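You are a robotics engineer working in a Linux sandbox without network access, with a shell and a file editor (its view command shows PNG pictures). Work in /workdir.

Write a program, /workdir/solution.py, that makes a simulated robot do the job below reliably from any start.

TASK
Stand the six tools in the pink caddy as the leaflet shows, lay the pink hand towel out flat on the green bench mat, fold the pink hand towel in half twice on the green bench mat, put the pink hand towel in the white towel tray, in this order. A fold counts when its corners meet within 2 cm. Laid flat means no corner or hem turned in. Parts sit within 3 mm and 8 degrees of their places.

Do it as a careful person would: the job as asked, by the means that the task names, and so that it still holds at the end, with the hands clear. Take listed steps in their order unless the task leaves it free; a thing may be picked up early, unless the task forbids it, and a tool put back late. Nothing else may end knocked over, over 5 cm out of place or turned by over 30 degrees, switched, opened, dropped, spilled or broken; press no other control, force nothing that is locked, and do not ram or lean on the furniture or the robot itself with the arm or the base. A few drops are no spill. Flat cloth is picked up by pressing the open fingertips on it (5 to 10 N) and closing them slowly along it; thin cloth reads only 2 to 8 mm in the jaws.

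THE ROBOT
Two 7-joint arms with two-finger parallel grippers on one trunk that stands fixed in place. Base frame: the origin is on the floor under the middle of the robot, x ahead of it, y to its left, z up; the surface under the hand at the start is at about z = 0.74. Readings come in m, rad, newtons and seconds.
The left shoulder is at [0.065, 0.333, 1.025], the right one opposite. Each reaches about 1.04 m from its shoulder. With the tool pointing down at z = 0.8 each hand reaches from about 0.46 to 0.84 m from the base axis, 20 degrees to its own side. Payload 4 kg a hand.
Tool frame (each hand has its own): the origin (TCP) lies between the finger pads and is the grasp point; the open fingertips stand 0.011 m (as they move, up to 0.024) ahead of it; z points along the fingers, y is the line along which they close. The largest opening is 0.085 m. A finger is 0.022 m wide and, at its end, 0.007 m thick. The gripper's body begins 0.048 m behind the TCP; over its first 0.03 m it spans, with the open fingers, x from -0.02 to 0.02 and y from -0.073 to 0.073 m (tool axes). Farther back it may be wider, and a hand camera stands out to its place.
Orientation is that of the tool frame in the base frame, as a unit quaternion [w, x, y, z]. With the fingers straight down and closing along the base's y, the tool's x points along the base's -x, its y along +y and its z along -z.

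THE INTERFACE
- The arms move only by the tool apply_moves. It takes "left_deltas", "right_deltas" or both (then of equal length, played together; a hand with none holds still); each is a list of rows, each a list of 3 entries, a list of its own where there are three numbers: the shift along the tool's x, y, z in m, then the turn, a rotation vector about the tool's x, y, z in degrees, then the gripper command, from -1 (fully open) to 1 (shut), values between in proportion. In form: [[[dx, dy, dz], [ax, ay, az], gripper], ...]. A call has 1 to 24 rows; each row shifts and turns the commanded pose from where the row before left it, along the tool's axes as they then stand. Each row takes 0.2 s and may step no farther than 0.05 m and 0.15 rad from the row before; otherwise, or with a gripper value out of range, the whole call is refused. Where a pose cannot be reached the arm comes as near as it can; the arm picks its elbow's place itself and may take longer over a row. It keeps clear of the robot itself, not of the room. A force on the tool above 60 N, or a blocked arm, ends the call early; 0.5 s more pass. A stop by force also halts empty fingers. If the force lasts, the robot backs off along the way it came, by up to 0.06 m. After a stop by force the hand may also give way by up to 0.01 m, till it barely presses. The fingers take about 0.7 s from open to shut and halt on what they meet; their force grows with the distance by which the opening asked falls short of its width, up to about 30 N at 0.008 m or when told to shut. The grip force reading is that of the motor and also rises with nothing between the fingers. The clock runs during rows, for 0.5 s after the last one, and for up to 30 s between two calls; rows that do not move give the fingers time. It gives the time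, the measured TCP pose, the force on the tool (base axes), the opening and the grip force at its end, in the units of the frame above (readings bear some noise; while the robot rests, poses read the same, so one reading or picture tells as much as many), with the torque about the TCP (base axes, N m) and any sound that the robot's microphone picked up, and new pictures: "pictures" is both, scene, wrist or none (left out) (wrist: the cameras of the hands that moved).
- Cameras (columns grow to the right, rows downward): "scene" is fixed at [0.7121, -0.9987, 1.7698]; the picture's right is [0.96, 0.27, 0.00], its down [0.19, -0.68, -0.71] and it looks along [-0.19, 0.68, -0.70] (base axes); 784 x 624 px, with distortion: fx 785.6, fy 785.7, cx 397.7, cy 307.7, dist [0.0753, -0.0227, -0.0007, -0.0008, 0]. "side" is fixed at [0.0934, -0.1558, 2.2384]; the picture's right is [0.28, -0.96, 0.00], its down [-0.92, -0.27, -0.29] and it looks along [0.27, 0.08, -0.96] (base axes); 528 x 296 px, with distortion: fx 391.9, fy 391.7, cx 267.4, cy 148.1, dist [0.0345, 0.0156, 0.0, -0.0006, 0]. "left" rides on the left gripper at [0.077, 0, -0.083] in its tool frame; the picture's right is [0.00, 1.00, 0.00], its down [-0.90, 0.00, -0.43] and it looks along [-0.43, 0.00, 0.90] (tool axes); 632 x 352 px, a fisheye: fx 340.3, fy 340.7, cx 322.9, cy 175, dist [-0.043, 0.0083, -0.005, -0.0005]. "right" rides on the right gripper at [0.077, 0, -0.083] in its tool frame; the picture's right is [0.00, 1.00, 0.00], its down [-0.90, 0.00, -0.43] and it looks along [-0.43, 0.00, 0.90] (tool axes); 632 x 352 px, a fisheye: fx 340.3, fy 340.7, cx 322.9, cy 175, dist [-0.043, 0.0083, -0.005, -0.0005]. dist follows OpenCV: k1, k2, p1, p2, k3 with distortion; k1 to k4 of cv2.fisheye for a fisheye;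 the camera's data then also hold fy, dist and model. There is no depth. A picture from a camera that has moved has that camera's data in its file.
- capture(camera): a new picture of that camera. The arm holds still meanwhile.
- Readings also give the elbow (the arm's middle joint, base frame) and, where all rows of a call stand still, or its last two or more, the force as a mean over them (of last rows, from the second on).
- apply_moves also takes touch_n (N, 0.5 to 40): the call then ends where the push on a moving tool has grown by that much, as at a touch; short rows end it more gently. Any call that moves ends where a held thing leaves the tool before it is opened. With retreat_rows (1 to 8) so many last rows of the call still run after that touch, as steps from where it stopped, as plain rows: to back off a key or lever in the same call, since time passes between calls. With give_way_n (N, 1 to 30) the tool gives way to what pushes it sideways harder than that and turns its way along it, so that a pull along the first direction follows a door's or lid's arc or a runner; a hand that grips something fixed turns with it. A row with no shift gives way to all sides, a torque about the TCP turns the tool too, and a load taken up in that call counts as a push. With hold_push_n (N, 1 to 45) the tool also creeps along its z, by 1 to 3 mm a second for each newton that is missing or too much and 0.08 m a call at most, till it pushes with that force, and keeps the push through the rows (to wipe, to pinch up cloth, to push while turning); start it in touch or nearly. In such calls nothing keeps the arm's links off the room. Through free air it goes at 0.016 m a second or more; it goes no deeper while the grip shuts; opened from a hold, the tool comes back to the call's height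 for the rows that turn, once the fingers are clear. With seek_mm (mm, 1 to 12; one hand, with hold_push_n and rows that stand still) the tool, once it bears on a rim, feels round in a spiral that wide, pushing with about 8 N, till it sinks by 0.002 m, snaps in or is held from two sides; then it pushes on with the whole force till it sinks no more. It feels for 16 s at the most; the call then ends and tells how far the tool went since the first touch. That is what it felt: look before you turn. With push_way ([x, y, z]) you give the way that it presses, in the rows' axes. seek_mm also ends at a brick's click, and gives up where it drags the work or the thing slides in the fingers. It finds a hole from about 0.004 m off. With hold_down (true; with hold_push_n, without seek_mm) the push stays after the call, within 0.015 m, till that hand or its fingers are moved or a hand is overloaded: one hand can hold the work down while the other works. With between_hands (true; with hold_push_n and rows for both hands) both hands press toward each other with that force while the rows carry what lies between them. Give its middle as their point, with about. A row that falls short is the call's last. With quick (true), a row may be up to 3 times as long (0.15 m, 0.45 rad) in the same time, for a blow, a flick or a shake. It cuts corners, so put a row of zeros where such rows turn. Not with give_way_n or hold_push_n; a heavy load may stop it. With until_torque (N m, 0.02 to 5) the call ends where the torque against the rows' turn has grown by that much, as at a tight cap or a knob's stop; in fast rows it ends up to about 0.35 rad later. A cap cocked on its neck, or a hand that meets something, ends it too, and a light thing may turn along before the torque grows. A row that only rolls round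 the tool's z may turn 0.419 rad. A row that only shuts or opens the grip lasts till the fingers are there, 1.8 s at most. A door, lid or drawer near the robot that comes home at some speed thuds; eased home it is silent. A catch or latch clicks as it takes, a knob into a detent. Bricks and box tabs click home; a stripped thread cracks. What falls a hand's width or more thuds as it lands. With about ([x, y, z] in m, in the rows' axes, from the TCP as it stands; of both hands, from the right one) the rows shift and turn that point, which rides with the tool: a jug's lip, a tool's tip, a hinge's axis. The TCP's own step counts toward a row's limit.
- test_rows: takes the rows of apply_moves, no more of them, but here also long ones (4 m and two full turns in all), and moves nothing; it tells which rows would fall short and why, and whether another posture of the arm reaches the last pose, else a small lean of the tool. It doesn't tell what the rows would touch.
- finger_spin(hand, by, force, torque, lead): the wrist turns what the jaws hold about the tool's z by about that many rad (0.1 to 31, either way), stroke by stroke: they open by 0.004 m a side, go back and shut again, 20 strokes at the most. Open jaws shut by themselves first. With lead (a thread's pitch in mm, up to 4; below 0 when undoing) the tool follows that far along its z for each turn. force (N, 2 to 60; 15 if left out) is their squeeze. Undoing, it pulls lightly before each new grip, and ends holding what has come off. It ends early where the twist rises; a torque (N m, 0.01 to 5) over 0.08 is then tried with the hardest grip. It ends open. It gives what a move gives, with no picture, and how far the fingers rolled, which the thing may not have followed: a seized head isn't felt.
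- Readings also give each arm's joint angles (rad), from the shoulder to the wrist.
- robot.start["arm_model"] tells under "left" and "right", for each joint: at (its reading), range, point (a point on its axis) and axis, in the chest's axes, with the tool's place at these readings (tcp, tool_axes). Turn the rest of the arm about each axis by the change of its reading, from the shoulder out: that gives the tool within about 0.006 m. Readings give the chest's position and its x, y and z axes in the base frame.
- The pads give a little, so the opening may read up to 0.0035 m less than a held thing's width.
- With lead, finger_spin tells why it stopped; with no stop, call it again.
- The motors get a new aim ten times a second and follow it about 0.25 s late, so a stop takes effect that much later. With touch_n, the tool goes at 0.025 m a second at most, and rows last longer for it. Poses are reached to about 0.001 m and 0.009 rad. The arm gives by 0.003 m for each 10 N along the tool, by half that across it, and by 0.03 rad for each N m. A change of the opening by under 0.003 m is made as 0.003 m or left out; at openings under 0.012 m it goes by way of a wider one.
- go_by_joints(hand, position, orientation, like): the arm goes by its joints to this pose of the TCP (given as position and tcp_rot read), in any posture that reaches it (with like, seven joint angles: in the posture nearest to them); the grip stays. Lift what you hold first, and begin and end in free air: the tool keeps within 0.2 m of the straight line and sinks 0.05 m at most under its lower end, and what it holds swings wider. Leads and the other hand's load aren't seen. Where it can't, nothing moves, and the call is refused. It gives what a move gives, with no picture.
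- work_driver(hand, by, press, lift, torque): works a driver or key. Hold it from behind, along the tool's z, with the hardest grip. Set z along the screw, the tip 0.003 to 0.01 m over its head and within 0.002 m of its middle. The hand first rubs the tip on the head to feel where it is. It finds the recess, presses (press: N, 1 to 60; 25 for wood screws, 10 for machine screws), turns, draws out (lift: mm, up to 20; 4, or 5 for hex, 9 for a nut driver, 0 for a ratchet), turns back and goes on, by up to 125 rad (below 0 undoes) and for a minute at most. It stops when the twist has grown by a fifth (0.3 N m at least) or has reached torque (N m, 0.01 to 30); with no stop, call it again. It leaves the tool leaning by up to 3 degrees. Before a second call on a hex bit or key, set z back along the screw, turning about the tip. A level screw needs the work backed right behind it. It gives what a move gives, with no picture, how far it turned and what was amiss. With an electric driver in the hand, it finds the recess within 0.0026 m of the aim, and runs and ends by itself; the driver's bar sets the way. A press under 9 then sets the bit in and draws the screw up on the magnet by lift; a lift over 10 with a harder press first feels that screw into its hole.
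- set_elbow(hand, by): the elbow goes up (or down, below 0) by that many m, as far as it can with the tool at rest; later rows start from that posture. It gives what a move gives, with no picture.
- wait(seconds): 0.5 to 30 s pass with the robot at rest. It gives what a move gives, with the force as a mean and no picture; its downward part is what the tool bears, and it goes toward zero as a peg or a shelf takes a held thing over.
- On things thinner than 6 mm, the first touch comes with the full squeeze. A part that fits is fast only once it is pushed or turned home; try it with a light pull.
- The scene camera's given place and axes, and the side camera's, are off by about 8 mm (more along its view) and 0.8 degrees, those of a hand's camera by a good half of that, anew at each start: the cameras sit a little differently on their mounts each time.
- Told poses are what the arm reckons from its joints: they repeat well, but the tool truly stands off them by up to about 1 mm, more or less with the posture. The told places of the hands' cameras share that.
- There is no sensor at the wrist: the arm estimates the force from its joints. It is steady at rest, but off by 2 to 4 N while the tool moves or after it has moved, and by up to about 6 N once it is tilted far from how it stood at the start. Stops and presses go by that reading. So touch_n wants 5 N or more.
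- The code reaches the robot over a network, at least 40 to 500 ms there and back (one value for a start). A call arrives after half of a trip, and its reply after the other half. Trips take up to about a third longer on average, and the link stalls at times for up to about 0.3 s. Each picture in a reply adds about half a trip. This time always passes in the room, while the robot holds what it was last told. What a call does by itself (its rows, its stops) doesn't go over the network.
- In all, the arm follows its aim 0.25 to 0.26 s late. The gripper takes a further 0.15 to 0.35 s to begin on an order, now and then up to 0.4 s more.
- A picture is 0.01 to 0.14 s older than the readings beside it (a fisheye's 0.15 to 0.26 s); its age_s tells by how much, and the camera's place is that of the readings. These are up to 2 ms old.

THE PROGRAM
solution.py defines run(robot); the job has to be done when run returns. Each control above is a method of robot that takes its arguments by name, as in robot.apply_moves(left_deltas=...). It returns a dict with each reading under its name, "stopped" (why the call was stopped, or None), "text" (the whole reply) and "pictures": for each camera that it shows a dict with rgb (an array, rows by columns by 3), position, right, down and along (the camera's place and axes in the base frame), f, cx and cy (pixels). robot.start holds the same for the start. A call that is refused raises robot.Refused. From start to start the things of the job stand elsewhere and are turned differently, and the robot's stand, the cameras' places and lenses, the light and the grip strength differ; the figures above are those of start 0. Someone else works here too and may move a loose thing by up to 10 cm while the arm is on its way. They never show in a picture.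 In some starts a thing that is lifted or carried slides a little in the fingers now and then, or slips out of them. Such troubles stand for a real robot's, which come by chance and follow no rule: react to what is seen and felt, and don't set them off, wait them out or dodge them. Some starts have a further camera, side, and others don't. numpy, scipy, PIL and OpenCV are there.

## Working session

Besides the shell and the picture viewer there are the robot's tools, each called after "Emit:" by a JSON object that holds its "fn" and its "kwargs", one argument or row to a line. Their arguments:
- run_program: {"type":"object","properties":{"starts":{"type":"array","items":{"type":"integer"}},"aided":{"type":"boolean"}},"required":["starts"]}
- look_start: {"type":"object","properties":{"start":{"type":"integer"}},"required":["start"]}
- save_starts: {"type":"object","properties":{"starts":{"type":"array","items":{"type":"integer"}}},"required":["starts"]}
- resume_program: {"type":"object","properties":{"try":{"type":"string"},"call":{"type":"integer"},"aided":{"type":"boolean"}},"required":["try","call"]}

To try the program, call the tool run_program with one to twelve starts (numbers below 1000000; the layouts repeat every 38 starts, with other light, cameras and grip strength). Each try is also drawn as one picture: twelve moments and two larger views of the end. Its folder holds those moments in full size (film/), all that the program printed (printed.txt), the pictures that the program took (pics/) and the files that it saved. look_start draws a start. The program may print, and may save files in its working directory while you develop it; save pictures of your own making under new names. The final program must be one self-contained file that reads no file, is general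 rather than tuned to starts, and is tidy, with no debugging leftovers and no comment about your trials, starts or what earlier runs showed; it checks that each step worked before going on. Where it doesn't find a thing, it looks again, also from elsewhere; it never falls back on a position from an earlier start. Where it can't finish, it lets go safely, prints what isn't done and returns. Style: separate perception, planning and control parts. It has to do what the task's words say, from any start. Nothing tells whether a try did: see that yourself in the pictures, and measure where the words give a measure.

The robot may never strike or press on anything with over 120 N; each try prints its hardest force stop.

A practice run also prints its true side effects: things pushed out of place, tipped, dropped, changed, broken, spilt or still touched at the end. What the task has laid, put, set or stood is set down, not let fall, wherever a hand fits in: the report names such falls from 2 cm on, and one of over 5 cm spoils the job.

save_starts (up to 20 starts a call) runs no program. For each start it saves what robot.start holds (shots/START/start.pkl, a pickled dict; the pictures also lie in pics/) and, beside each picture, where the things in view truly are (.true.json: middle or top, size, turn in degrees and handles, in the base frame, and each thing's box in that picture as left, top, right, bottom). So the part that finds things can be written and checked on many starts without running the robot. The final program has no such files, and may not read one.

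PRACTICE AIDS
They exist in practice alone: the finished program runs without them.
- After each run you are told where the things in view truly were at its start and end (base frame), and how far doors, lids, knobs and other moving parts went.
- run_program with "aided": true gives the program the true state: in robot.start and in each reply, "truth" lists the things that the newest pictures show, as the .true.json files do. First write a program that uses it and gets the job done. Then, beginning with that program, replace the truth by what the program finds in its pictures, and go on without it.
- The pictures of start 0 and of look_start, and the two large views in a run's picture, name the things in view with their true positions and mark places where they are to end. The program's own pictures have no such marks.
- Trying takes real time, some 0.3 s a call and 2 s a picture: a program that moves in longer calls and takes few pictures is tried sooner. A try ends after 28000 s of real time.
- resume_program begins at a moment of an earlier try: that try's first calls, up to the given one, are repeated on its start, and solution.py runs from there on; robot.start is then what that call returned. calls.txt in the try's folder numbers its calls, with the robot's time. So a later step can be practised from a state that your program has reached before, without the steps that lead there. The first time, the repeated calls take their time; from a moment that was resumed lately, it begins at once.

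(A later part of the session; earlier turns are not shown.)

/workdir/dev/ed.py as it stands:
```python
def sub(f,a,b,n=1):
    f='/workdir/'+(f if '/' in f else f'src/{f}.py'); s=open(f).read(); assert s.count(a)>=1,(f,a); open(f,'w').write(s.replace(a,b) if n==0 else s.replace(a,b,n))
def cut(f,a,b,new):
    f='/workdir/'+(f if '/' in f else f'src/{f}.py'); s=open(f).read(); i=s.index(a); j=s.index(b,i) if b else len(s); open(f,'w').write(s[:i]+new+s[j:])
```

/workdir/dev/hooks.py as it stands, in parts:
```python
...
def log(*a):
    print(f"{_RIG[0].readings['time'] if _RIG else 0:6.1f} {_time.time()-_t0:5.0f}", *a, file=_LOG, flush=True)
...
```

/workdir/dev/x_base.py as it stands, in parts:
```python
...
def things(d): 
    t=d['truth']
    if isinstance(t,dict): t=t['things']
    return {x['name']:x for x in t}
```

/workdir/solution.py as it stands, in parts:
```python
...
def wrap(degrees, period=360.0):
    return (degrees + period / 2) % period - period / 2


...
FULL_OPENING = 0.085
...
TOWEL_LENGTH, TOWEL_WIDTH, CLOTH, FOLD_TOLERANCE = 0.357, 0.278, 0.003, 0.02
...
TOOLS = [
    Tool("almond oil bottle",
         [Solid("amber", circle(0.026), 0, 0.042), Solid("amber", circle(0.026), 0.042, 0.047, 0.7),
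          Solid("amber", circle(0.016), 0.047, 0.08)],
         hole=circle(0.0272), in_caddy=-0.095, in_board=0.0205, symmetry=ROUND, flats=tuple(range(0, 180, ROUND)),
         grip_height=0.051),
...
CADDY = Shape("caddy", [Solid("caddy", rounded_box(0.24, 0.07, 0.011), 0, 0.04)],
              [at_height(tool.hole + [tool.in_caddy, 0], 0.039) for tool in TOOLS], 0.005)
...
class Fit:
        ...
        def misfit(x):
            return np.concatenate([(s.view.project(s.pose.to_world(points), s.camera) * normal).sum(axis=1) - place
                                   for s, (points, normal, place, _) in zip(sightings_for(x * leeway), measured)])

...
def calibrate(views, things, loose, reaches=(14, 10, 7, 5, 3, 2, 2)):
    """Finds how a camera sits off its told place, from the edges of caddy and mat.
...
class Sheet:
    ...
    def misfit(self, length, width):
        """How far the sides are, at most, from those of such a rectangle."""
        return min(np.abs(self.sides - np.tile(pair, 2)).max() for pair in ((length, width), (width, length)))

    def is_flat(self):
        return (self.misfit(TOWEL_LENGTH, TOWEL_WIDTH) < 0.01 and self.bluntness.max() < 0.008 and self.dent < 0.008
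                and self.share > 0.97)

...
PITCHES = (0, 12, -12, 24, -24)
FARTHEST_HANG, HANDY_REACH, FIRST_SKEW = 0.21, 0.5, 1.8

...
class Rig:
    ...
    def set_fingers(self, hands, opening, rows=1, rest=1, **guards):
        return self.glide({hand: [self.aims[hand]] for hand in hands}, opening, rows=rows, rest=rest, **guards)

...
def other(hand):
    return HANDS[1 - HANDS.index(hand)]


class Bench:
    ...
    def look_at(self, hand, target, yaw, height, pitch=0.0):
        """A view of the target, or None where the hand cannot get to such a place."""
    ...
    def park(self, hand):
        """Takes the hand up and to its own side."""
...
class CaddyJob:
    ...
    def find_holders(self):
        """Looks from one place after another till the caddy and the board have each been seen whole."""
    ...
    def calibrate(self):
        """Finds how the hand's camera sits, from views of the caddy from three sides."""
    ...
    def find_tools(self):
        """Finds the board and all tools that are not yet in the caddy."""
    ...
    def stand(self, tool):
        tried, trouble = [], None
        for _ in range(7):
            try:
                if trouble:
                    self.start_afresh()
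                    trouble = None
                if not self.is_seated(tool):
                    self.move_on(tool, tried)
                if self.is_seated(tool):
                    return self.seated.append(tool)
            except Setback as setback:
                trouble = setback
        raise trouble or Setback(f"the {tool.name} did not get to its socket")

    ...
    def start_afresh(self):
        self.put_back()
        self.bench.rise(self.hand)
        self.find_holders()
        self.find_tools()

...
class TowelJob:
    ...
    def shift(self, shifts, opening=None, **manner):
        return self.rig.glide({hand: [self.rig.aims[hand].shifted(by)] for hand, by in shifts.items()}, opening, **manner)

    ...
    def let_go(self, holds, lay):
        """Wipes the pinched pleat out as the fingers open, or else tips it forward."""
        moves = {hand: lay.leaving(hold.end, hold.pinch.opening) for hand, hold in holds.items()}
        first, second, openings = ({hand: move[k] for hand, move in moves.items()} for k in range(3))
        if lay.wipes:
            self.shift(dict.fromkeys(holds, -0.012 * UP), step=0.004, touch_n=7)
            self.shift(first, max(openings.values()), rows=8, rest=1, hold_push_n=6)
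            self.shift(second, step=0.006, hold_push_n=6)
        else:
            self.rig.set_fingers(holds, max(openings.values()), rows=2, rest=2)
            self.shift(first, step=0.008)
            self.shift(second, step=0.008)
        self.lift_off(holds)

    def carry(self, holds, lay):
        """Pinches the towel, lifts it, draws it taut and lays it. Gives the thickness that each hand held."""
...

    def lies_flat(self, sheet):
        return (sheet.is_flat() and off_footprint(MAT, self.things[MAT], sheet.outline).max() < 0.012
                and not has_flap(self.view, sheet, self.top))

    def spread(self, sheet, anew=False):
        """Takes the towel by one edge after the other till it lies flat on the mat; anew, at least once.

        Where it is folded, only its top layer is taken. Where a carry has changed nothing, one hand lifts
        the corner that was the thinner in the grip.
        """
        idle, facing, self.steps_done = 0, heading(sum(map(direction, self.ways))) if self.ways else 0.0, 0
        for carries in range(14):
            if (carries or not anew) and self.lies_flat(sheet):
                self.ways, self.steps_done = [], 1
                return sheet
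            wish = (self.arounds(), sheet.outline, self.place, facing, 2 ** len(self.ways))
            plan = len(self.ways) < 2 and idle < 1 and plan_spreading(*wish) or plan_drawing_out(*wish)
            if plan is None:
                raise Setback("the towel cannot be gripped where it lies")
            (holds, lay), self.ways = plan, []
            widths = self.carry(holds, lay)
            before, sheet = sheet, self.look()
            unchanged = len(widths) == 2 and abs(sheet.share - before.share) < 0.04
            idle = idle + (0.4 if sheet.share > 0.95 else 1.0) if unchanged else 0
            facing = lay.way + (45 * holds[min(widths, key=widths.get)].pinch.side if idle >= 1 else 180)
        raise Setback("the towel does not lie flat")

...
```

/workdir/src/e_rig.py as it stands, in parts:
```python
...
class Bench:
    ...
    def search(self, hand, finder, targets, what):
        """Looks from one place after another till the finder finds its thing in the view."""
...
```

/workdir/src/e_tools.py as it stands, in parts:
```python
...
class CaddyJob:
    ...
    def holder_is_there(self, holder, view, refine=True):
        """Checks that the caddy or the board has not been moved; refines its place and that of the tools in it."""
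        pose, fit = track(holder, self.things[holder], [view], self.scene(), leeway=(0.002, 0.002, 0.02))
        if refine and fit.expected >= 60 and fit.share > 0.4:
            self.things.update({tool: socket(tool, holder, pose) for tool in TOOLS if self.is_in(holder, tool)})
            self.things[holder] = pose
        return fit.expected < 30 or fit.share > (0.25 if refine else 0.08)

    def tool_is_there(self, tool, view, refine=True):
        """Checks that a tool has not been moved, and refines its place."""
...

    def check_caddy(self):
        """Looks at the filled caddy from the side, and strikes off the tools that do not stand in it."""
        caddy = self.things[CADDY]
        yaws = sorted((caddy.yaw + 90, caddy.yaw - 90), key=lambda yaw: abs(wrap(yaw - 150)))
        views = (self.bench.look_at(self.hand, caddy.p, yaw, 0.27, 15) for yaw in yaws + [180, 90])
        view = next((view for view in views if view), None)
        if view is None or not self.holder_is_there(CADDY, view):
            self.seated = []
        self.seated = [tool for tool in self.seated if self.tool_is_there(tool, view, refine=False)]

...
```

View /workdir/view/v.png

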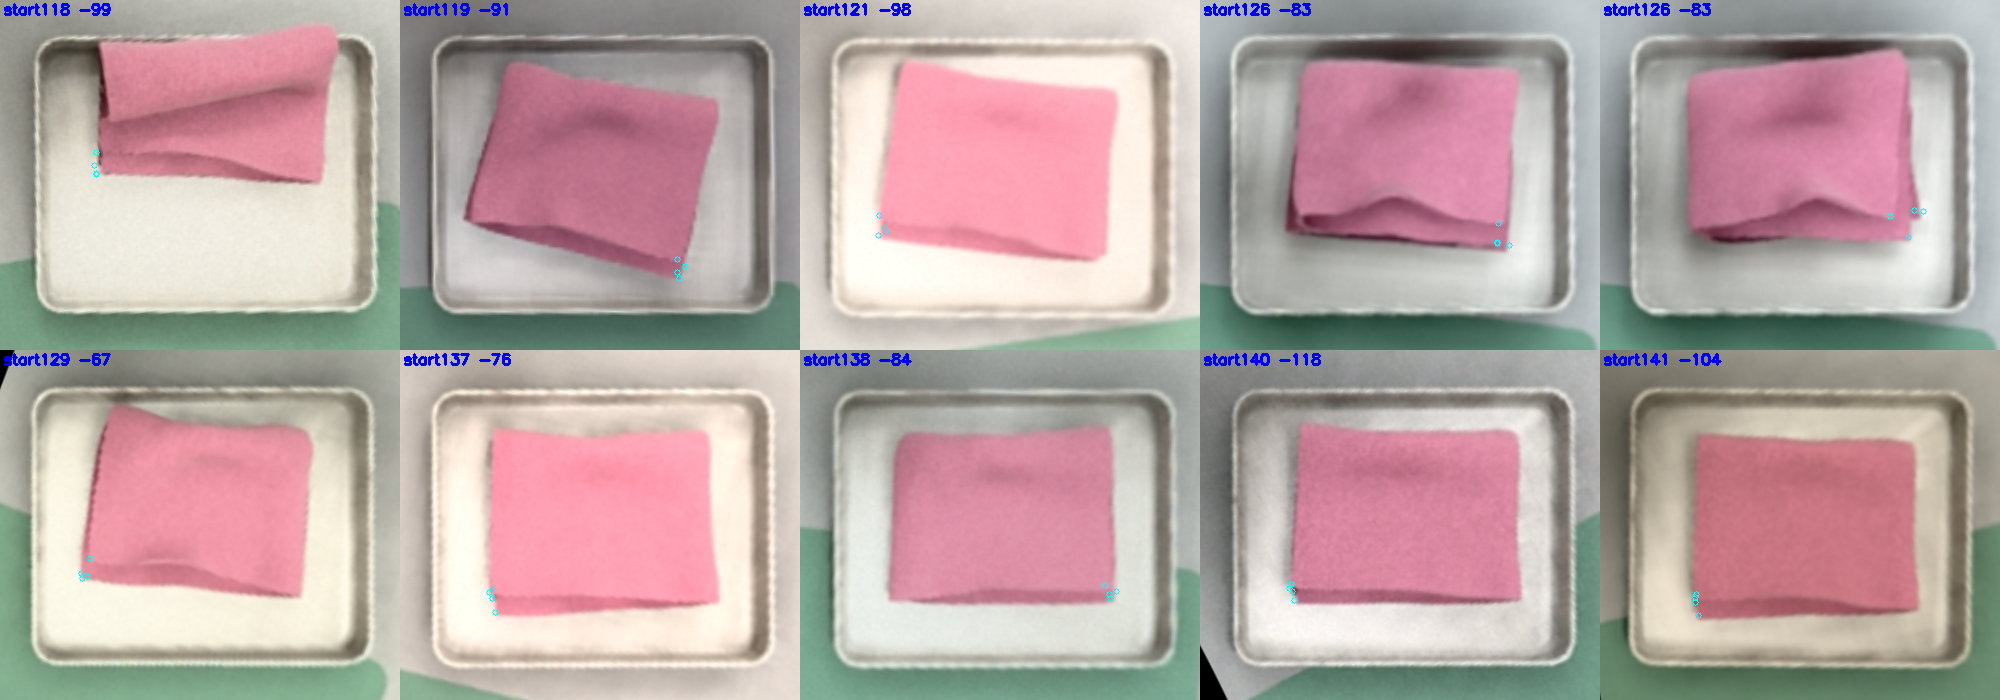

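```bash
cd /workdir; for r in 062 063 064 065 066 067 068; do python3 dev/st.py "${r}_*" 2>/dev/null | grep -o '^[0-9]* \||F2 [^|]*|S4 [^|]*|L4 [^|]*' | tr -d '\n' | sed 's/\([0-9]* |F2\)/\n\1/g' | sed "s/^/$r /" | cut -c1-260; echo; done
```

```text
062 62 

063 62 

064 62 

065 
065 62 |F2 w-90 g8 0.28 +10,-5 +7,+0 +5,-5 =11 ^32 <est12> |S4 w88 0.26 +8,-5 +4,+3 +0,-2 =9 ^32 |L4 w90 g12 0.26 +9,-9 +9,-6 +2,-17 =17 ^44 <flap>

066 62 

067 76 77 79 81 83 84 89 90 95 96 100 103 

068 117 
068 118 |F2 w89 g10 0.28 +8,+2 +5,+4 -8,+10 =18 ^32 <est13> |S4 w82 0.27 +7,+2 +5,+4 -9,+8 =17 ^30 <est12> |L4 w81 g14 0.21 +8,+1 +7,+1 -10,+1 =18 ^61 <notfolded 2>
068  |F2 w89 g7 0.28 +14,+2 +14,+9 +0,+0 =17 ^41 <est13> |S4 w82 0.27 +15,+3 +14,+9 +0,+0 =17 ^41 <est13> |L4 w81 [time] [time]
068 119 |F2 w-92 g12 0.27 +8,-4 +13,-3 +0,-11 =15 ^35 <est9> |S4 w86 0.28 +6,-5 +9,-2 -4,-7 =15 ^31 <est10> |L4 w85 g12 0.26 +5,-6 +10,-4 -4,-6 =15 ^42 <est14>
068 121 |F2 w90 g7 0.27 +7,+4 +12,+3 -5,-1 =17 ^33 <est14> |S4 w84 0.28 +7,+5 +12,+3 -6,-1 =18 ^31 <est16> |L4 w84 g15 0.26 +3,+1 +6,-5 -10,-4 =15 ^41 <est15>
068 126 |F2 w89 g7 0.28 +7,-5 +8,-11 -3,-7 =14 ^34 <est11> |S4 w95 0.27 +7,-5 +8,-11 -4,-7 =13 ^33 <est12> |L4 w98 g16 0.26 -1,-10 -2,-10 -17,-9 =19 ^41 <est21> <est21>
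068  |F2 w90 g10 0.27 +8,-3 +22,-12 +9,-29 =30 ^37 <est16> |S4 w99 0.27 +8,-3 +21,-13 +6,-27 =28 ^36 <est16> |L4 w98 g16 0.27 -1,-8 +20,-13 +3,-27 =27 ^45 <est17>127 
068 129 |F2 w89 g10 0.27 +7,+9 +7,+5 -6,+14 =16 ^34 <est14> |S4 w115 0.27 +7,+9 +7,+4 -5,+13 =15 ^32 <est13> |L4 w112 g12 0.25 +2,+5 +4,+1 -12,+7 =17 ^46 <est13>136 
068 137 |F2 w91 g12 0.27 +6,+6 +15,+9 -1,+8 =17 ^31 <est14> |S4 w106 0.28 +6,+6 +15,+8 -1,+8 =17 ^30 <est15> |L4 w106 g10 0.26 +5,+3 +16,+5 -2,+3 =18 ^41 <est15>
068 138 |F2 w-91 g7 0.28 +7,-5 +9,-8 -2,-11 =12 ^35 <est11> |S4 w-267 0.27 +9,-5 +13,-9 +1,-13 =15 ^30 <est14> |L4 w100 g14 0.26 +2,-5 +5,-5 -5,-8 =11 ^42 <est9>
068 140 |F2 w90 g12 0.28 +5,+3 +11,+8 -4,+6 =15 ^31 <est15> |S4 w63 0.28 +4,+3 +9,+7 -7,+4 =16 ^30 <est14> |L4 w62 g9 0.26 +3,+3 +10,+4 -3,+2 =14 ^41 <est10>
068 141 |F2 w91 g13 0.27 +4,+0 +16,+6 +0,+6 =17 ^33 <est14> |S4 w76 0.28 +3,+0 +14,+5 -2,+4 =16 ^31 <est13> |L4 w75 g10 0.26 +4,+0 +15,+3 -2,+0 =17 ^38 <est14>
```

```bash
cd /workdir; cat > dev/moved.py <<'EOF'
import re,glob,sys,numpy as np
n=0
for f in sorted(glob.glob('/workdir/runs/'+sys.argv[1]+'/log.txt')):
    first={}; picked=set(); rep=set(); ok=False
    for l in open(f):
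        m=re.search(r'(find|track) ([a-z ]+?) (?:\d+ /|\[|None).*TRUE \[(.*?)\] yaw',l)
        if 'INHAND' in l: picked.add(l.split('INHAND ')[1].split(' true-')[0])
        if not m: continue
        ok=True
        p=np.array(m[3].split(','),float); k=m[2]
        if k not in first: first[k]=p
        elif k not in picked and k not in rep and np.linalg.norm(p-first[k])>0.006: rep.add(k); print(f.split('/')[-2],l[:7],k,first[k],p)
    n+=ok
print(n)
EOF
python3 dev/moved.py '0[0-6]*' | tail -40
```

```text
006_start0   87.6  almond oil bottle [0.381 0.247 0.784] [0.565 0.433 0.792]
006_start1  105.2  almond oil bottle [0.503 0.072 0.78 ] [0.659 0.296 0.792]
006_start10   94.6  almond oil bottle [0.338 0.382 0.753] [0.648 0.208 0.753]
006_start24  113.1  almond oil bottle [0.352 0.248 0.78 ] [0.571 0.249 0.792]
007_start0   81.7  almond oil bottle [0.381 0.247 0.784] [0.565 0.433 0.792]
007_start0  116.1  shine block [0.368 0.167 0.789] [0.551 0.395 0.797]
007_start1   96.5  almond oil bottle [0.503 0.072 0.78 ] [0.659 0.295 0.792]
007_start1  146.1  shine block [0.565 0.293 0.785] [0.672 0.27  0.818]
007_start2   81.1  almond oil bottle [0.563 0.181 0.78 ] [0.638 0.265 0.792]
007_start2  135.2  shine block [0.45  0.292 0.785] [0.637 0.293 0.818]
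007_start3   84.0  almond oil bottle [0.453 0.327 0.78 ] [0.787 0.134 0.792]
007_start3  123.8  shine block [0.527 0.119 0.789] [0.753 0.154 0.797]
007_start5  165.5  almond oil bottle [0.576 0.391 0.78 ] [0.72  0.253 0.791]
007_start6   84.5  almond oil bottle [0.482 0.196 0.784] [0.675 0.139 0.792]
007_start6  169.9  shine block [0.525 0.085 0.785] [0.667 0.217 0.792]
007_start7   98.7  almond oil bottle [0.449 0.415 0.78 ] [0.698 0.541 0.792]
007_start7  145.3  shine block [0.452 0.342 0.785] [0.689 0.502 0.797]
009_start18  106.6  almond oil bottle [0.607 0.149 0.753] [0.691 0.417 0.753]
068_start137  121.9  almond oil bottle [0.257 0.461 0.753] [0.601 0.298 0.753]
068_start140  149.1  caddy [0.55  0.162 0.76 ] [0.542 0.16  0.76 ]
136
```

```bash
cd /workdir; cat > /tmp/e3.py <<'EOF'
exec(open('/workdir/dev/ed.py').read())
sub('c_towel','''    def is_flat(self):
        return (self.misfit(TOWEL_LENGTH, TOWEL_WIDTH) < 0.01 and self.bluntness.max() < 0.008 and self.dent < 0.008
                and self.share > 0.97)''','''    def is_flat(self, wavy):
        """Whether the figure is that of the open towel; with wavy, a ripple may draw an edge in a little."""
        leeway = 0.0035 * wavy
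        return (self.misfit(TOWEL_LENGTH, TOWEL_WIDTH) < 0.01 + leeway and self.dent < 0.008 + leeway
                and self.bluntness.max() < 0.008 and self.share > 0.97)''')
sub('e_towel','''    def lies_flat(self, sheet):
        return (sheet.is_flat() and''','''    def lies_flat(self, sheet, wavy):
        return (sheet.is_flat(wavy) and''')
sub('e_towel','self.lies_flat(sheet):','self.lies_flat(sheet, wavy=carries > 2):')
sub('e_towel','(0.4 if sheet.share > 0.95 else 1.0)','(0.26 if sheet.share > 0.94 else 1.0)')
sub('d_cloth','0.21, 0.5, 1.8','0.21, 0.5, 2.15')
sub('e_towel','''            self.shift(second, step=0.008)
''','''            self.shift(second, step=0.008)
            if isinstance(lay, Stowing):
                self.rig.set_fingers(holds, FULL_OPENING, rest=3)
''')
EOF
python3 /tmp/e3.py; dev/build.sh hooks film lim; cat dev/build.sh; timeout 250 python3 dev/fake.py 067_start84 0 1 2>&1 | tail -20; python3 -m pyflakes solution.py 2>&1 | head
```

```text
2835 solution.py
#!/bin/bash
# build.sh [extra dev files...]
cd /workdir; for f in $(cat dev/parts.txt); do cat src/$f.py; done > solution.py
for f in "$@"; do cat dev/$f.py >> solution.py; done
python3 -m py_compile solution.py && wc -l solution.py
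look [] 0 60
look [] 0 62
look [] 0 63
look [] 0 65
look [] 0 65
look [] 0 67
look [] 0 68
look [] 0 70
look [] 0 70
look [] 0 72
look [] 0 73
look [] 0 75
look [] 0 75
look [] 0 77
look [] 0 78
SETBACK the towel does not lie flat
look [] 0 78
SETBACK the towel's corners do not come together
Stopped, as the towel's corners do not come together. Not done: laying the towel out flat; folding it twice; putting it in the tray.
end
python3.13: No module named pyflakes
```

```bash
cd /workdir; cat > /tmp/e4.py <<'EOF'
exec(open('/workdir/dev/ed.py').read())
cut('e_tools','    def check_caddy(',None,'''    def strays(self):
        """The tools that a look at the filled caddy from the side does not show in it."""
        caddy = self.things[CADDY]
        yaws = sorted((caddy.yaw + 90, caddy.yaw - 90), key=lambda yaw: abs(wrap(yaw - 150))) + [180, 90]
        view = next(filter(None, (self.bench.look_at(self.hand, caddy.p, yaw, 0.27, -10) for yaw in yaws)), None)
        if view is None or not self.holder_is_there(CADDY, view):
            return TOOLS
        return [tool for tool in TOOLS if not self.tool_is_there(tool, view, refine=False)]

    def undone(self):
        return [f"standing the {tool.name} in the caddy" for tool in TOOLS if tool not in self.seated]

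    def run(self):
        self.bench.park(other(self.hand))
        self.find_holders()
        self.calibrate()
        self.find_tools()
        for tool in TOOLS:
            self.stand(tool)
        strays = self.strays()
        for tool in strays:
            self.seated.remove(tool)
            del self.things[tool]
        for tool in strays:
            self.stand(tool)
''')
sub('e_tools','''                if trouble:
                    self.start_afresh()''','''                if trouble or tool not in self.things:
                    self.start_afresh()''')
EOF
python3 /tmp/e4.py; dev/build.sh hooks film lim; cat > dev/names.py <<'EOF'
import ast,builtins,sys,symtable
src=open('/workdir/solution.py').read(); t=symtable.symtable(src,'s','exec'); top={s.get_name() for s in t.get_symbols() if s.is_assigned() or s.is_imported() or s.is_namespace()}
used=set()
def walk(t):
    for s in t.get_symbols():
        if s.is_global() and s.is_referenced():
            used.add(s.get_name())
            if s.get_name() not in top and not hasattr(builtins,s.get_name()): print('undefined',s.get_name(),t.get_name())
    for c in t.get_children(): walk(c)
walk(t); print('unused',sorted(n for n in top-used if not n.startswith('_')))
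tree=ast.parse(src); attrs={n.attr for n in ast.walk(tree) if isinstance(n,ast.Attribute) and isinstance(n.ctx,ast.Load)}
defs={n.name for n in ast.walk(tree) if isinstance(n,ast.FunctionDef)}; stored={n.attr for n in ast.walk(tree) if isinstance(n,ast.Attribute) and isinstance(n.ctx,ast.Store)}
fields={x.id for c in ast.walk(tree) if isinstance(c,ast.ClassDef) for n in c.body if isinstance(n,(ast.Assign,ast.AnnAssign)) for x in ast.walk(n) if isinstance(x,ast.Name) and isinstance(x.ctx,ast.Store)}
print('unused methods',sorted(d for d in (defs|stored|fields)-attrs-used-{n.id for n in ast.walk(tree) if isinstance(n,ast.Name) and isinstance(n.ctx,ast.Load)} if not d.startswith('_')))
print('unknown self attrs',sorted({n.attr for n in ast.walk(tree) if isinstance(n,ast.Attribute) and isinstance(n.value,ast.Name) and n.value.id in('self','rig','bench','tool','lay','hold','sheet','around','view','fold')}-defs-stored-fields))
EOF
python3 dev/names.py; cp -r src src_bak_069
```

```text
2834 solution.py
undefined self top
unused ['TRAY_FLOOR', 'least_squares', 'run']
unused methods []
unknown self attrs []
```

Emit:
{"fn": "run_program", "kwargs": {
  "starts": [152,153,154,158,160,161,162,163,166,168,169,170],
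  "aided": true
}}

```text
start 152: the program ran to its end; ended at 988 s after 390 calls; force stops 1, the hardest at 60 N; side effects: none; picture: runs/069_start152/film.png
truly, at the start (base frame, m): manicure caddy middle [0.533, 0.343, 0.76], turned -109.0 degrees; almond oil bottle middle [0.381, 0.247, 0.784], turned -99.0 degrees; shine block middle [0.368, 0.167, 0.789], turned -99.0 degrees; glass nail file middle [0.375, 0.206, 0.806], turned -99.0 degrees; dusting brush middle [0.293, 0.296, 0.789], turned 137.0 degrees; corrector pen middle [0.389, 0.287, 0.8], turned -99.0 degrees; balm stick middle [0.394, 0.327, 0.781], turned -99.0 degrees; pink hand towel middle [0.462, -0.126, 0.759], its own corners [[0.441, -0.096, 0.743], [0.394, -0.217, 0.743], [0.635, -0.174, 0.743], [0.504, 0.026, 0.745]], 44% lying open; green bench mat top [0.488, -0.07, 0.74], turned -90.0 degrees; towel tray top [0.528, -0.32, 0.744], turned -100.0 degrees; white towel tray middle [0.528, -0.32, 0.755], turned -100.0 degrees; left manicure caddy parts board middle [0.385, 0.268, 0.752], turned -99.0 degrees; manicure caddy leaflet middle [0.824, -0.155, 0.873], turned -88.0 degrees
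truly, at the end (base frame, m): manicure caddy middle [0.533, 0.343, 0.76], turned -109.0 degrees; almond oil bottle middle [0.565, 0.433, 0.792], turned -110.0 degrees; shine block middle [0.551, 0.395, 0.797], turned -109.0 degrees; glass nail file middle [0.539, 0.361, 0.815], turned -109.0 degrees; dusting brush middle [0.527, 0.327, 0.802], turned 131.0 degrees; corrector pen middle [0.517, 0.291, 0.808], turned -109.0 degrees; balm stick middle [0.502, 0.255, 0.789], turned -109.0 degrees; pink hand towel middle [0.523, -0.33, 0.757], its own corners [[0.613, -0.273, 0.752], [0.616, -0.271, 0.758], [0.613, -0.286, 0.764], [0.616, -0.278, 0.747]], 26% lying open; green bench mat top [0.488, -0.07, 0.74], turned -90.0 degrees; towel tray top [0.526, -0.325, 0.744], turned -98.0 degrees; left manicure caddy parts board middle [0.384, 0.268, 0.752], turned -99.0 degrees; white towel tray middle [0.526, -0.325, 0.755], turned -98.0 degrees

start 153: the program ran to its end; ended at 982 s after 431 calls; force stops 0; side effects: none; picture: runs/069_start153/film.png
truly, at the start (base frame, m): manicure caddy middle [0.704, 0.212, 0.76], turned -62.0 degrees; almond oil bottle middle [0.503, 0.072, 0.78], turned 151.0 degrees; shine block middle [0.565, 0.293, 0.785], turned -59.0 degrees; glass nail file middle [0.508, 0.148, 0.806], turned -90.0 degrees; dusting brush middle [0.449, 0.173, 0.789], turned 29.0 degrees; corrector pen middle [0.509, 0.23, 0.8], turned -90.0 degrees; balm stick middle [0.508, 0.27, 0.781], turned -90.0 degrees; pink hand towel middle [0.58, -0.135, 0.756], its own corners [[0.567, -0.108, 0.743], [0.521, -0.209, 0.743], [0.729, -0.183, 0.743], [0.679, 0.009, 0.745]], 47% lying open; green bench mat top [0.638, -0.12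, 0.74], turned -90.0 degrees; towel tray top [0.623, -0.375, 0.744], turned -110.0 degrees; left manicure caddy parts board middle [0.508, 0.21, 0.752], turned -90.0 degrees; white towel tray middle [0.623, -0.375, 0.755], turned -110.0 degrees
truly, at the end (base frame, m): manicure caddy middle [0.703, 0.212, 0.76], turned -62.0 degrees; almond oil bottle middle [0.658, 0.295, 0.792], turned 149.0 degrees; shine block middle [0.677, 0.26, 0.797], turned 28.0 degrees; glass nail file middle [0.694, 0.227, 0.815], turned -62.0 degrees; dusting brush middle [0.711, 0.196, 0.802], turned -2.0 degrees; corrector pen middle [0.73, 0.164, 0.808], turned -62.0 degrees; balm stick middle [0.748, 0.128, 0.789], turned -62.0 degrees; pink hand towel middle [0.616, -0.387, 0.757], its own corners [[0.713, -0.351, 0.752], [0.719, -0.35, 0.758], [0.717, -0.363, 0.769], [0.717, -0.359, 0.749]], 26% lying open; green bench mat top [0.638, -0.12, 0.74], turned -90.0 degrees; towel tray top [0.623, -0.375, 0.744], turned -110.0 degrees; left manicure caddy parts board middle [0.508, 0.21, 0.752], turned -90.0 degrees; white towel tray middle [0.623, -0.375, 0.755], turned -110.0 degrees

start 154: the program ran to its end; ended at 713 s after 295 calls; force stops 1, the hardest at 60 N; side effects: none; picture: runs/069_start154/film.png
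truly, at the start (base frame, m): manicure caddy middle [0.634, 0.36, 0.76], turned 92.0 degrees; almond oil bottle middle [0.563, 0.181, 0.78], turned 1.0 degrees; shine block middle [0.45, 0.292, 0.785], turned 38.0 degrees; glass nail file middle [0.508, 0.248, 0.806], turned -90.0 degrees; dusting brush middle [0.558, 0.289, 0.789], turned 0.0 degrees; corrector pen middle [0.509, 0.33, 0.8], turned -90.0 degrees; balm stick middle [0.508, 0.37, 0.781], turned -90.0 degrees; pink hand towel middle [0.6, -0.009, 0.756], its own corners [[0.589, 0.02, 0.743], [0.533, -0.082, 0.743], [0.734, -0.068, 0.743], [0.705, 0.129, 0.745]], 44% lying open; green bench mat top [0.638, -0.02, 0.74], turned -90.0 degrees; towel tray top [0.631, -0.383, 0.744], turned -94.0 degrees; left manicure caddy parts board middle [0.508, 0.31, 0.752], turned -90.0 degrees
truly, at the end (base frame, m): manicure caddy middle [0.634, 0.36, 0.76], turned 92.0 degrees; almond oil bottle middle [0.638, 0.265, 0.792], turned 3.0 degrees; shine block middle [0.637, 0.305, 0.797], turned 2.0 degrees; glass nail file middle [0.636, 0.342, 0.815], turned -88.0 degrees; dusting brush middle [0.634, 0.377, 0.802], turned -28.0 degrees; corrector pen middle [0.634, 0.413, 0.808], turned -148.0 degrees; balm stick middle [0.631, 0.454, 0.789], turned -88.0 degrees; pink hand towel middle [0.63, -0.395, 0.757], its own corners [[0.722, -0.338, 0.752], [0.726, -0.342, 0.758], [0.721, -0.347, 0.768], [0.723, -0.347, 0.747]], 26% lying open; green bench mat top [0.638, -0.02, 0.74], turned -90.0 degrees; towel tray top [0.631, -0.383, 0.744], turned -94.0 degrees; left manicure caddy parts board middle [0.507, 0.31, 0.752], turned -90.0 degrees; white towel tray middle [0.631, -0.383, 0.755], turned -94.0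 degrees

start 158: the program ran to its end; ended at 630 s after 269 calls; force stops 0; side effects: none; picture: runs/069_start158/film.png
truly, at the start (base frame, m): manicure caddy middle [0.671, 0.234, 0.76], turned 93.0 degrees; almond oil bottle middle [0.482, 0.196, 0.784], turned -99.0 degrees; shine block middle [0.525, 0.085, 0.785], turned 136.0 degrees; glass nail file middle [0.476, 0.155, 0.806], turned -99.0 degrees; dusting brush middle [0.56, 0.175, 0.789], turned 121.0 degrees; corrector pen middle [0.49, 0.236, 0.8], turned -99.0 degrees; balm stick middle [0.495, 0.276, 0.781], turned -99.0 degrees; pink hand towel middle [0.63, -0.191, 0.758], its own corners [[0.618, -0.17, 0.743], [0.57, -0.269, 0.744], [0.768, -0.222, 0.743], [0.676, -0.076, 0.758]], 38% lying open; green bench mat top [0.638, -0.12, 0.74], turned -90.0 degrees; towel tray top [0.626, -0.44, 0.744], turned -91.0 degrees; left manicure caddy parts board middle [0.486, 0.217, 0.752], turned -99.0 degrees; white towel tray middle [0.626, -0.44, 0.755], turned -91.0 degrees
truly, at the end (base frame, m): manicure caddy middle [0.666, 0.223, 0.76], turned 94.0 degrees; almond oil bottle middle [0.673, 0.128, 0.792], turned -86.0 degrees; shine block middle [0.67, 0.168, 0.797], turned 94.0 degrees; glass nail file middle [0.666, 0.205, 0.815], turned -86.0 degrees; dusting brush middle [0.665, 0.24, 0.802], turned 154.0 degrees; corrector pen middle [0.664, 0.276, 0.808], turned -146.0 degrees; balm stick middle [0.659, 0.317, 0.789], turned -86.0 degrees; pink hand towel middle [0.625, -0.446, 0.757], its own corners [[0.713, -0.382, 0.752], [0.715, -0.382, 0.758], [0.709, -0.393, 0.764], [0.713, -0.388, 0.747]], 26% lying open; green bench mat top [0.638, -0.12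, 0.74], turned -90.0 degrees; towel tray top [0.626, -0.44, 0.744], turned -91.0 degrees; left manicure caddy parts board middle [0.486, 0.217, 0.752], turned -99.0 degrees; white towel tray middle [0.626, -0.44, 0.755], turned -91.0 degrees

start 160: the program ran to its end; ended at 576 s after 262 calls; force stops 0; side effects: none; picture: runs/069_start160/film.png
truly, at the start (base frame, m): manicure caddy middle [0.575, 0.276, 0.76], turned 84.0 degrees; almond oil bottle middle [0.408, 0.289, 0.784], turned -90.0 degrees; shine block middle [0.355, 0.313, 0.785], turned 0.0 degrees; glass nail file middle [0.408, 0.248, 0.806], turned -90.0 degrees; dusting brush middle [0.467, 0.341, 0.789], turned -90.0 degrees; corrector pen middle [0.409, 0.33, 0.8], turned -90.0 degrees; balm stick middle [0.408, 0.37, 0.781], turned -90.0 degrees; pink hand towel middle [0.475, -0.088, 0.76], its own corners [[0.477, -0.051, 0.743], [0.402, -0.155, 0.743], [0.6, -0.198, 0.743], [0.529, 0.027, 0.757]], 38% lying open; green bench mat top [0.538, -0.02, 0.74], turned -90.0 degrees; towel tray top [0.532, -0.347, 0.744], turned -68.0 degrees; left manicure caddy parts board middle [0.408, 0.31, 0.752], turned -90.0 degrees; white towel tray middle [0.532, -0.347, 0.755], turned -68.0 degrees
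truly, at the end (base frame, m): manicure caddy middle [0.575, 0.276, 0.76], turned 84.0 degrees; almond oil bottle middle [0.565, 0.182, 0.792], turned -96.0 degrees; shine block middle [0.569, 0.221, 0.797], turned 84.0 degrees; glass nail file middle [0.571, 0.259, 0.815], turned -96.0 degrees; dusting brush middle [0.576, 0.293, 0.802], turned -96.0 degrees; corrector pen middle [0.582, 0.333, 0.808], turned -36.0 degrees; balm stick middle [0.585, 0.37, 0.789], turned -96.0 degrees; pink hand towel middle [0.533, -0.355, 0.757], its own corners [[0.43, -0.341, 0.747], [0.431, -0.337, 0.764], [0.427, -0.331, 0.756], [0.432, -0.328, 0.751]], 26% lying open; green bench mat top [0.538, -0.02, 0.74], turned -90.0 degrees; towel tray top [0.532, -0.347, 0.744], turned -68.0 degrees; left manicure caddy parts board middle [0.407, 0.31, 0.752], turned -90.0 degrees; white towel tray middle [0.532, -0.347, 0.755], turned -68.0 degrees

start 161: the program ran to its end; ended at 626 s after 263 calls; force stops 0; side effects: none; picture: runs/069_start161/film.png
truly, at the start (base frame, m): manicure caddy middle [0.705, 0.374, 0.76], turned -50.0 degrees; almond oil bottle middle [0.541, 0.294, 0.78], turned 35.0 degrees; shine block middle [0.494, 0.348, 0.789], turned -82.0 degrees; glass nail file middle [0.489, 0.387, 0.806], turned -82.0 degrees; dusting brush middle [0.567, 0.494, 0.789], turned 76.0 degrees; corrector pen middle [0.48, 0.469, 0.8], turned -82.0 degrees; balm stick middle [0.473, 0.508, 0.781], turned -82.0 degrees; pink hand towel middle [0.633, 0.079, 0.757], its own corners [[0.625, 0.111, 0.743], [0.565, 0.012, 0.743], [0.759, 0.027, 0.743], [0.741, 0.203, 0.744]], 40% lying open; green bench mat top [0.638, 0.08, 0.74], turned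 -90.0 degrees; towel tray top [0.566, -0.244, 0.744], turned -91.0 degrees; left manicure caddy parts board middle [0.481, 0.449, 0.752], turned -82.0 degrees; white towel tray middle [0.566, -0.244, 0.755], turned -91.0 degrees
truly, at the end (base frame, m): manicure caddy middle [0.705, 0.371, 0.76], turned -48.0 degrees; almond oil bottle middle [0.641, 0.441, 0.792], turned 43.0 degrees; shine block middle [0.668, 0.411, 0.797], turned -47.0 degrees; glass nail file middle [0.694, 0.384, 0.815], turned -48.0 degrees; dusting brush middle [0.717, 0.358, 0.802], turned 72.0 degrees; corrector pen middle [0.744, 0.331, 0.808], turned -47.0 degrees; balm stick middle [0.768, 0.301, 0.789], turned -48.0 degrees; pink hand towel middle [0.561, -0.249, 0.757], its own corners [[0.641, -0.18, 0.752], [0.649, -0.185, 0.758], [0.645, -0.193, 0.766], [0.645, -0.19, 0.748]], 26% lying open; green bench mat top [0.638, 0.08, 0.74], turned -90.0 degrees; towel tray top [0.566, -0.244, 0.744], turned -91.0 degrees; white towel tray middle [0.566, -0.244, 0.755], turned -91.0 degrees; left manicure caddy parts board middle [0.481, 0.449, 0.752], turned -82.0 degrees

start 162: the program ran to its end; ended at 1043 s after 385 calls; force stops 0; side effects: none; picture: runs/069_start162/film.png
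truly, at the start (base frame, m): manicure caddy middle [0.561, 0.396, 0.76], turned -105.0 degrees; almond oil bottle middle [0.338, 0.382, 0.753], turned -105.0 degrees; shine block middle [0.435, 0.205, 0.789], turned -91.0 degrees; glass nail file middle [0.435, 0.245, 0.806], turned -90.0 degrees; dusting brush middle [0.437, 0.41, 0.793], turned -91.0 degrees; corrector pen middle [0.437, 0.327, 0.8], turned -90.0 degrees; balm stick middle [0.437, 0.367, 0.781], turned -90.0 degrees; pink hand towel middle [0.464, -0.031, 0.756], its own corners [[0.452, 0.0, 0.743], [0.395, -0.101, 0.743], [0.597, -0.092, 0.743], [0.571, 0.104, 0.745]], 43% lying open; green bench mat top [0.538, -0.02, 0.74], turned -90.0 degrees; towel tray top [0.472, -0.375, 0.744], turned -80.0 degrees; left manicure caddy parts board middle [0.436, 0.307, 0.752], turned -91.0 degrees
truly, at the end (base frame, m): manicure caddy middle [0.562, 0.406, 0.76], turned -105.0 degrees; almond oil bottle middle [0.586, 0.498, 0.792], turned -172.0 degrees; shine block middle [0.576, 0.459, 0.797], turned -105.0 degrees; glass nail file middle [0.566, 0.423, 0.815], turned -105.0 degrees; dusting brush middle [0.558, 0.39, 0.802], turned -105.0 degrees; corrector pen middle [0.438, 0.325, 0.769], turned 165.0 degrees; balm stick middle [0.538, 0.315, 0.789], turned -104.0 degrees; pink hand towel middle [0.464, -0.031, 0.756], its own corners [[0.452, 0.0, 0.743], [0.395, -0.101, 0.743], [0.597, -0.092, 0.743], [0.571, 0.104, 0.745]], 43% lying open; green bench mat top [0.538, -0.02, 0.74], turned -90.0 degrees; towel tray top [0.472, -0.375, 0.744], turned -80.0 degrees; left manicure caddy parts board middle [0.436, 0.307, 0.752], turned -91.0 degrees; white towel tray middle [0.472, -0.375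, 0.755], turned -80.0 degrees
Stopped, as the corrector pen was not found. Not done: standing the corrector pen in the caddy; laying the towel out flat; folding it twice; putting it in the tray.

start 163: the program ran to its end; ended at 1318 s after 491 calls; force stops 0; side effects: none; picture: runs/069_start163/film.png
truly, at the start (base frame, m): manicure caddy middle [0.658, 0.207, 0.76], turned 49.0 degrees; almond oil bottle middle [0.402, 0.188, 0.78], turned 56.0 degrees; shine block middle [0.465, 0.153, 0.789], turned -89.0 degrees; glass nail file middle [0.465, 0.193, 0.806], turned -89.0 degrees; dusting brush middle [0.482, 0.397, 0.789], turned 160.0 degrees; corrector pen middle [0.465, 0.275, 0.8], turned -89.0 degrees; balm stick middle [0.463, 0.315, 0.781], turned -89.0 degrees; pink hand towel middle [0.577, -0.134, 0.757], its own corners [[0.571, -0.095, 0.743], [0.489, -0.185, 0.743], [0.696, -0.231, 0.743], [0.722, -0.033, 0.745]], 46% lying open; green bench mat top [0.588, -0.07, 0.74], turned -90.0 degrees; towel tray top [0.559, -0.392, 0.744], turned -113.0 degrees; left manicure caddy parts board middle [0.464, 0.255, 0.752], turned -89.0 degrees; white towel tray middle [0.559, -0.392, 0.755], turned -113.0 degrees
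truly, at the end (base frame, m): manicure caddy middle [0.658, 0.207, 0.76], turned 49.0 degrees; almond oil bottle middle [0.595, 0.136, 0.792], turned 44.0 degrees; shine block middle [0.621, 0.165, 0.797], turned -131.0 degrees; glass nail file middle [0.645, 0.195, 0.815], turned -131.0 degrees; dusting brush middle [0.669, 0.22, 0.802], turned 169.0 degrees; corrector pen middle [0.696, 0.248, 0.808], turned -72.0 degrees; balm stick middle [0.72, 0.278, 0.789], turned -132.0 degrees; pink hand towel middle [0.553, -0.393, 0.757], its own corners [[0.655, -0.369, 0.747], [0.649, -0.364, 0.767], [0.653, -0.355, 0.762], [0.656, -0.359, 0.756]], 26% lying open; green bench mat top [0.588, -0.07, 0.74], turned -90.0 degrees; towel tray top [0.559, -0.392, 0.744], turned -113.0 degrees; left manicure caddy parts board middle [0.463, 0.255, 0.752], turned -89.0 degrees; white towel tray middle [0.559, -0.392, 0.755], turned -113.0 degrees

start 166: the program ran to its end; ended at 600 s after 264 calls; force stops 0; side effects: none; picture: runs/069_start166/film.png
truly, at the start (base frame, m): manicure caddy middle [0.577, 0.325, 0.76], turned -120.0 degrees; almond oil bottle middle [0.351, 0.444, 0.78], turned -56.0 degrees; shine block middle [0.413, 0.226, 0.789], turned -89.0 degrees; glass nail file middle [0.412, 0.266, 0.806], turned -89.0 degrees; dusting brush middle [0.351, 0.297, 0.789], turned -169.0 degrees; corrector pen middle [0.412, 0.348, 0.8], turned -89.0 degrees; balm stick middle [0.41, 0.388, 0.781], turned -89.0 degrees; pink hand towel middle [0.454, -0.056, 0.757], its own corners [[0.444, -0.033, 0.743], [0.388, -0.128, 0.743], [0.597, -0.115, 0.743], [0.569, 0.078, 0.744]], 44% lying open; green bench mat top [0.538, -0.02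, 0.74], turned -90.0 degrees; towel tray top [0.543, -0.302, 0.744], turned -78.0 degrees; left manicure caddy parts board middle [0.411, 0.328, 0.752], turned -89.0 degrees; white towel tray middle [0.543, -0.302, 0.755], turned -78.0 degrees
truly, at the end (base frame, m): manicure caddy middle [0.575, 0.324, 0.76], turned -120.0 degrees; almond oil bottle middle [0.622, 0.407, 0.792], turned -56.0 degrees; shine block middle [0.602, 0.372, 0.797], turned -120.0 degrees; glass nail file middle [0.584, 0.34, 0.815], turned -120.0 degrees; dusting brush middle [0.567, 0.31, 0.802], turned -180.0 degrees; corrector pen middle [0.549, 0.276, 0.808], turned -120.0 degrees; balm stick middle [0.528, 0.243, 0.789], turned -120.0 degrees; pink hand towel middle [0.539, -0.304, 0.757], its own corners [[0.603, -0.218, 0.75], [0.602, -0.214, 0.76], [0.609, -0.233, 0.77], [0.609, -0.223, 0.747]], 27% lying open; green bench mat top [0.538, -0.02, 0.74], turned -90.0 degrees; towel tray top [0.543, -0.302, 0.744], turned -78.0 degrees; left manicure caddy parts board middle [0.411, 0.329, 0.752], turned -89.0 degrees; white towel tray middle [0.543, -0.302, 0.755], turned -78.0 degrees

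start 168: the program ran to its end; ended at 958 s after 378 calls; force stops 0; side effects: none; picture: runs/069_start168/film.png
truly, at the start (base frame, m): manicure caddy middle [0.607, 0.305, 0.76], turned -96.0 degrees; almond oil bottle middle [0.516, 0.325, 0.78], turned 120.0 degrees; shine block middle [0.4, 0.248, 0.785], turned -36.0 degrees; glass nail file middle [0.458, 0.298, 0.806], turned -90.0 degrees; dusting brush middle [0.406, 0.302, 0.789], turned -58.0 degrees; corrector pen middle [0.459, 0.38, 0.8], turned -90.0 degrees; balm stick middle [0.458, 0.42, 0.781], turned -90.0 degrees; pink hand towel middle [0.538, 0.057, 0.757], its own corners [[0.526, 0.089, 0.743], [0.459, -0.013, 0.743], [0.662, 0.002, 0.748], [0.667, 0.176, 0.744]], 44% lying open; green bench mat top [0.588, 0.03, 0.74], turned -90.0 degrees; towel tray top [0.617, -0.323, 0.744], turned -78.0 degrees; left manicure caddy parts board middle [0.458, 0.36, 0.752], turned -90.0 degrees
truly, at the end (base frame, m): manicure caddy middle [0.607, 0.305, 0.76], turned -96.0 degrees; almond oil bottle middle [0.618, 0.399, 0.792], turned 114.0 degrees; shine block middle [0.613, 0.359, 0.797], turned -6.0 degrees; glass nail file middle [0.611, 0.323, 0.815], turned -96.0 degrees; dusting brush middle [0.605, 0.288, 0.802], turned -36.0 degrees; corrector pen middle [0.603, 0.25, 0.808], turned -96.0 degrees; balm stick middle [0.597, 0.211, 0.789], turned -96.0 degrees; pink hand towel middle [0.617, -0.328, 0.757], its own corners [[0.692, -0.253, 0.747], [0.686, -0.258, 0.765], [0.692, -0.254, 0.758], [0.686, -0.238, 0.754]], 27% lying open; green bench mat top [0.588, 0.03, 0.74], turned -90.0 degrees; towel tray top [0.617, -0.323, 0.744], turned -78.0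 degrees; left manicure caddy parts board middle [0.458, 0.36, 0.752], turned -90.0 degrees; white towel tray middle [0.617, -0.323, 0.755], turned -78.0 degrees

start 169: the program ran to its end; ended at 613 s after 242 calls; force stops 0; side effects: none; picture: runs/069_start169/film.png
truly, at the start (base frame, m): manicure caddy middle [0.709, 0.288, 0.76], turned -148.0 degrees; almond oil bottle middle [0.525, 0.283, 0.784], turned -87.0 degrees; shine block middle [0.472, 0.274, 0.785], turned -87.0 degrees; glass nail file middle [0.527, 0.242, 0.806], turned -87.0 degrees; dusting brush middle [0.45, 0.396, 0.789], turned -116.0 degrees; corrector pen middle [0.524, 0.324, 0.8], turned -87.0 degrees; balm stick middle [0.521, 0.364, 0.781], turned -87.0 degrees; pink hand towel middle [0.581, -0.04, 0.758], its own corners [[0.574, -0.004, 0.743], [0.513, -0.113, 0.743], [0.7, -0.161, 0.743], [0.706, 0.076, 0.745]], 45% lying open; green bench mat top [0.638, -0.02, 0.74], turned -90.0 degrees; towel tray top [0.589, -0.331, 0.744], turned -103.0 degrees; left manicure caddy parts board middle [0.524, 0.304, 0.752], turned -87.0 degrees; white towel tray middle [0.589, -0.331, 0.755], turned -103.0 degrees
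truly, at the end (base frame, m): manicure caddy middle [0.709, 0.289, 0.76], turned -148.0 degrees; almond oil bottle middle [0.789, 0.339, 0.792], turned -58.0 degrees; shine block middle [0.756, 0.318, 0.797], turned -58.0 degrees; glass nail file middle [0.725, 0.298, 0.815], turned -148.0 degrees; dusting brush middle [0.695, 0.279, 0.802], turned -88.0 degrees; corrector pen middle [0.663, 0.262, 0.808], turned -28.0 degrees; balm stick middle [0.629, 0.238, 0.789], turned -148.0 degrees; pink hand towel middle [0.587, -0.336, 0.757], its own corners [[0.682, -0.293, 0.751], [0.687, -0.291, 0.761], [0.685, -0.303, 0.766], [0.688, -0.3, 0.748]], 26% lying open; green bench mat top [0.638, -0.02, 0.74], turned -90.0 degrees; towel tray top [0.589, -0.331, 0.744], turned -103.0 degrees; left manicure caddy parts board middle [0.523, 0.304, 0.752], turned -87.0 degrees; white towel tray middle [0.589, -0.331, 0.755], turned -103.0 degrees

start 170: the program ran to its end; ended at 732 s after 286 calls; force stops 0; side effects: none; picture: runs/069_start170/film.png
truly, at the start (base frame, m): manicure caddy middle [0.724, 0.254, 0.76], turned 26.0 degrees; almond oil bottle middle [0.607, 0.149, 0.753], turned -180.0 degrees; shine block middle [0.448, 0.208, 0.785], turned 39.0 degrees; glass nail file middle [0.508, 0.198, 0.806], turned -90.0 degrees; dusting brush middle [0.556, 0.396, 0.789], turned 15.0 degrees; corrector pen middle [0.509, 0.28, 0.8], turned -90.0 degrees; balm stick middle [0.508, 0.32, 0.781], turned -90.0 degrees; pink hand towel middle [0.619, -0.099, 0.759], its own corners [[0.61, -0.076, 0.743], [0.555, -0.181, 0.743], [0.772, -0.168, 0.743], [0.656, 0.018, 0.748]], 36% lying open; green bench mat top [0.638, -0.07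, 0.74], turned -90.0 degrees; towel tray top [0.633, -0.356, 0.744], turned -62.0 degrees; left manicure caddy parts board middle [0.508, 0.26, 0.752], turned -90.0 degrees; white towel tray middle [0.633, -0.356, 0.755], turned -62.0 degrees
truly, at the end (base frame, m): manicure caddy middle [0.718, 0.246, 0.76], turned 24.0 degrees; almond oil bottle middle [0.631, 0.208, 0.792], turned 54.0 degrees; shine block middle [0.668, 0.224, 0.797], turned 24.0 degrees; glass nail file middle [0.702, 0.239, 0.815], turned -156.0 degrees; dusting brush middle [0.734, 0.254, 0.802], turned 24.0 degrees; corrector pen middle [0.77, 0.268, 0.808], turned -96.0 degrees; balm stick middle [0.804, 0.285, 0.789], turned 25.0 degrees; pink hand towel middle [0.634, -0.364, 0.757], its own corners [[0.674, -0.267, 0.752], [0.673, -0.259, 0.757], [0.685, -0.275, 0.763], [0.679, -0.268, 0.747]], 27% lying open; green bench mat top [0.638, -0.07, 0.74], turned -90.0 degrees; towel tray top [0.633, -0.356, 0.744], turned -62.0 degrees; left manicure caddy parts board middle [0.507, 0.26, 0.752], turned -90.0 degrees; white towel tray middle [0.633, -0.356, 0.755], turned -62.0 degrees
```

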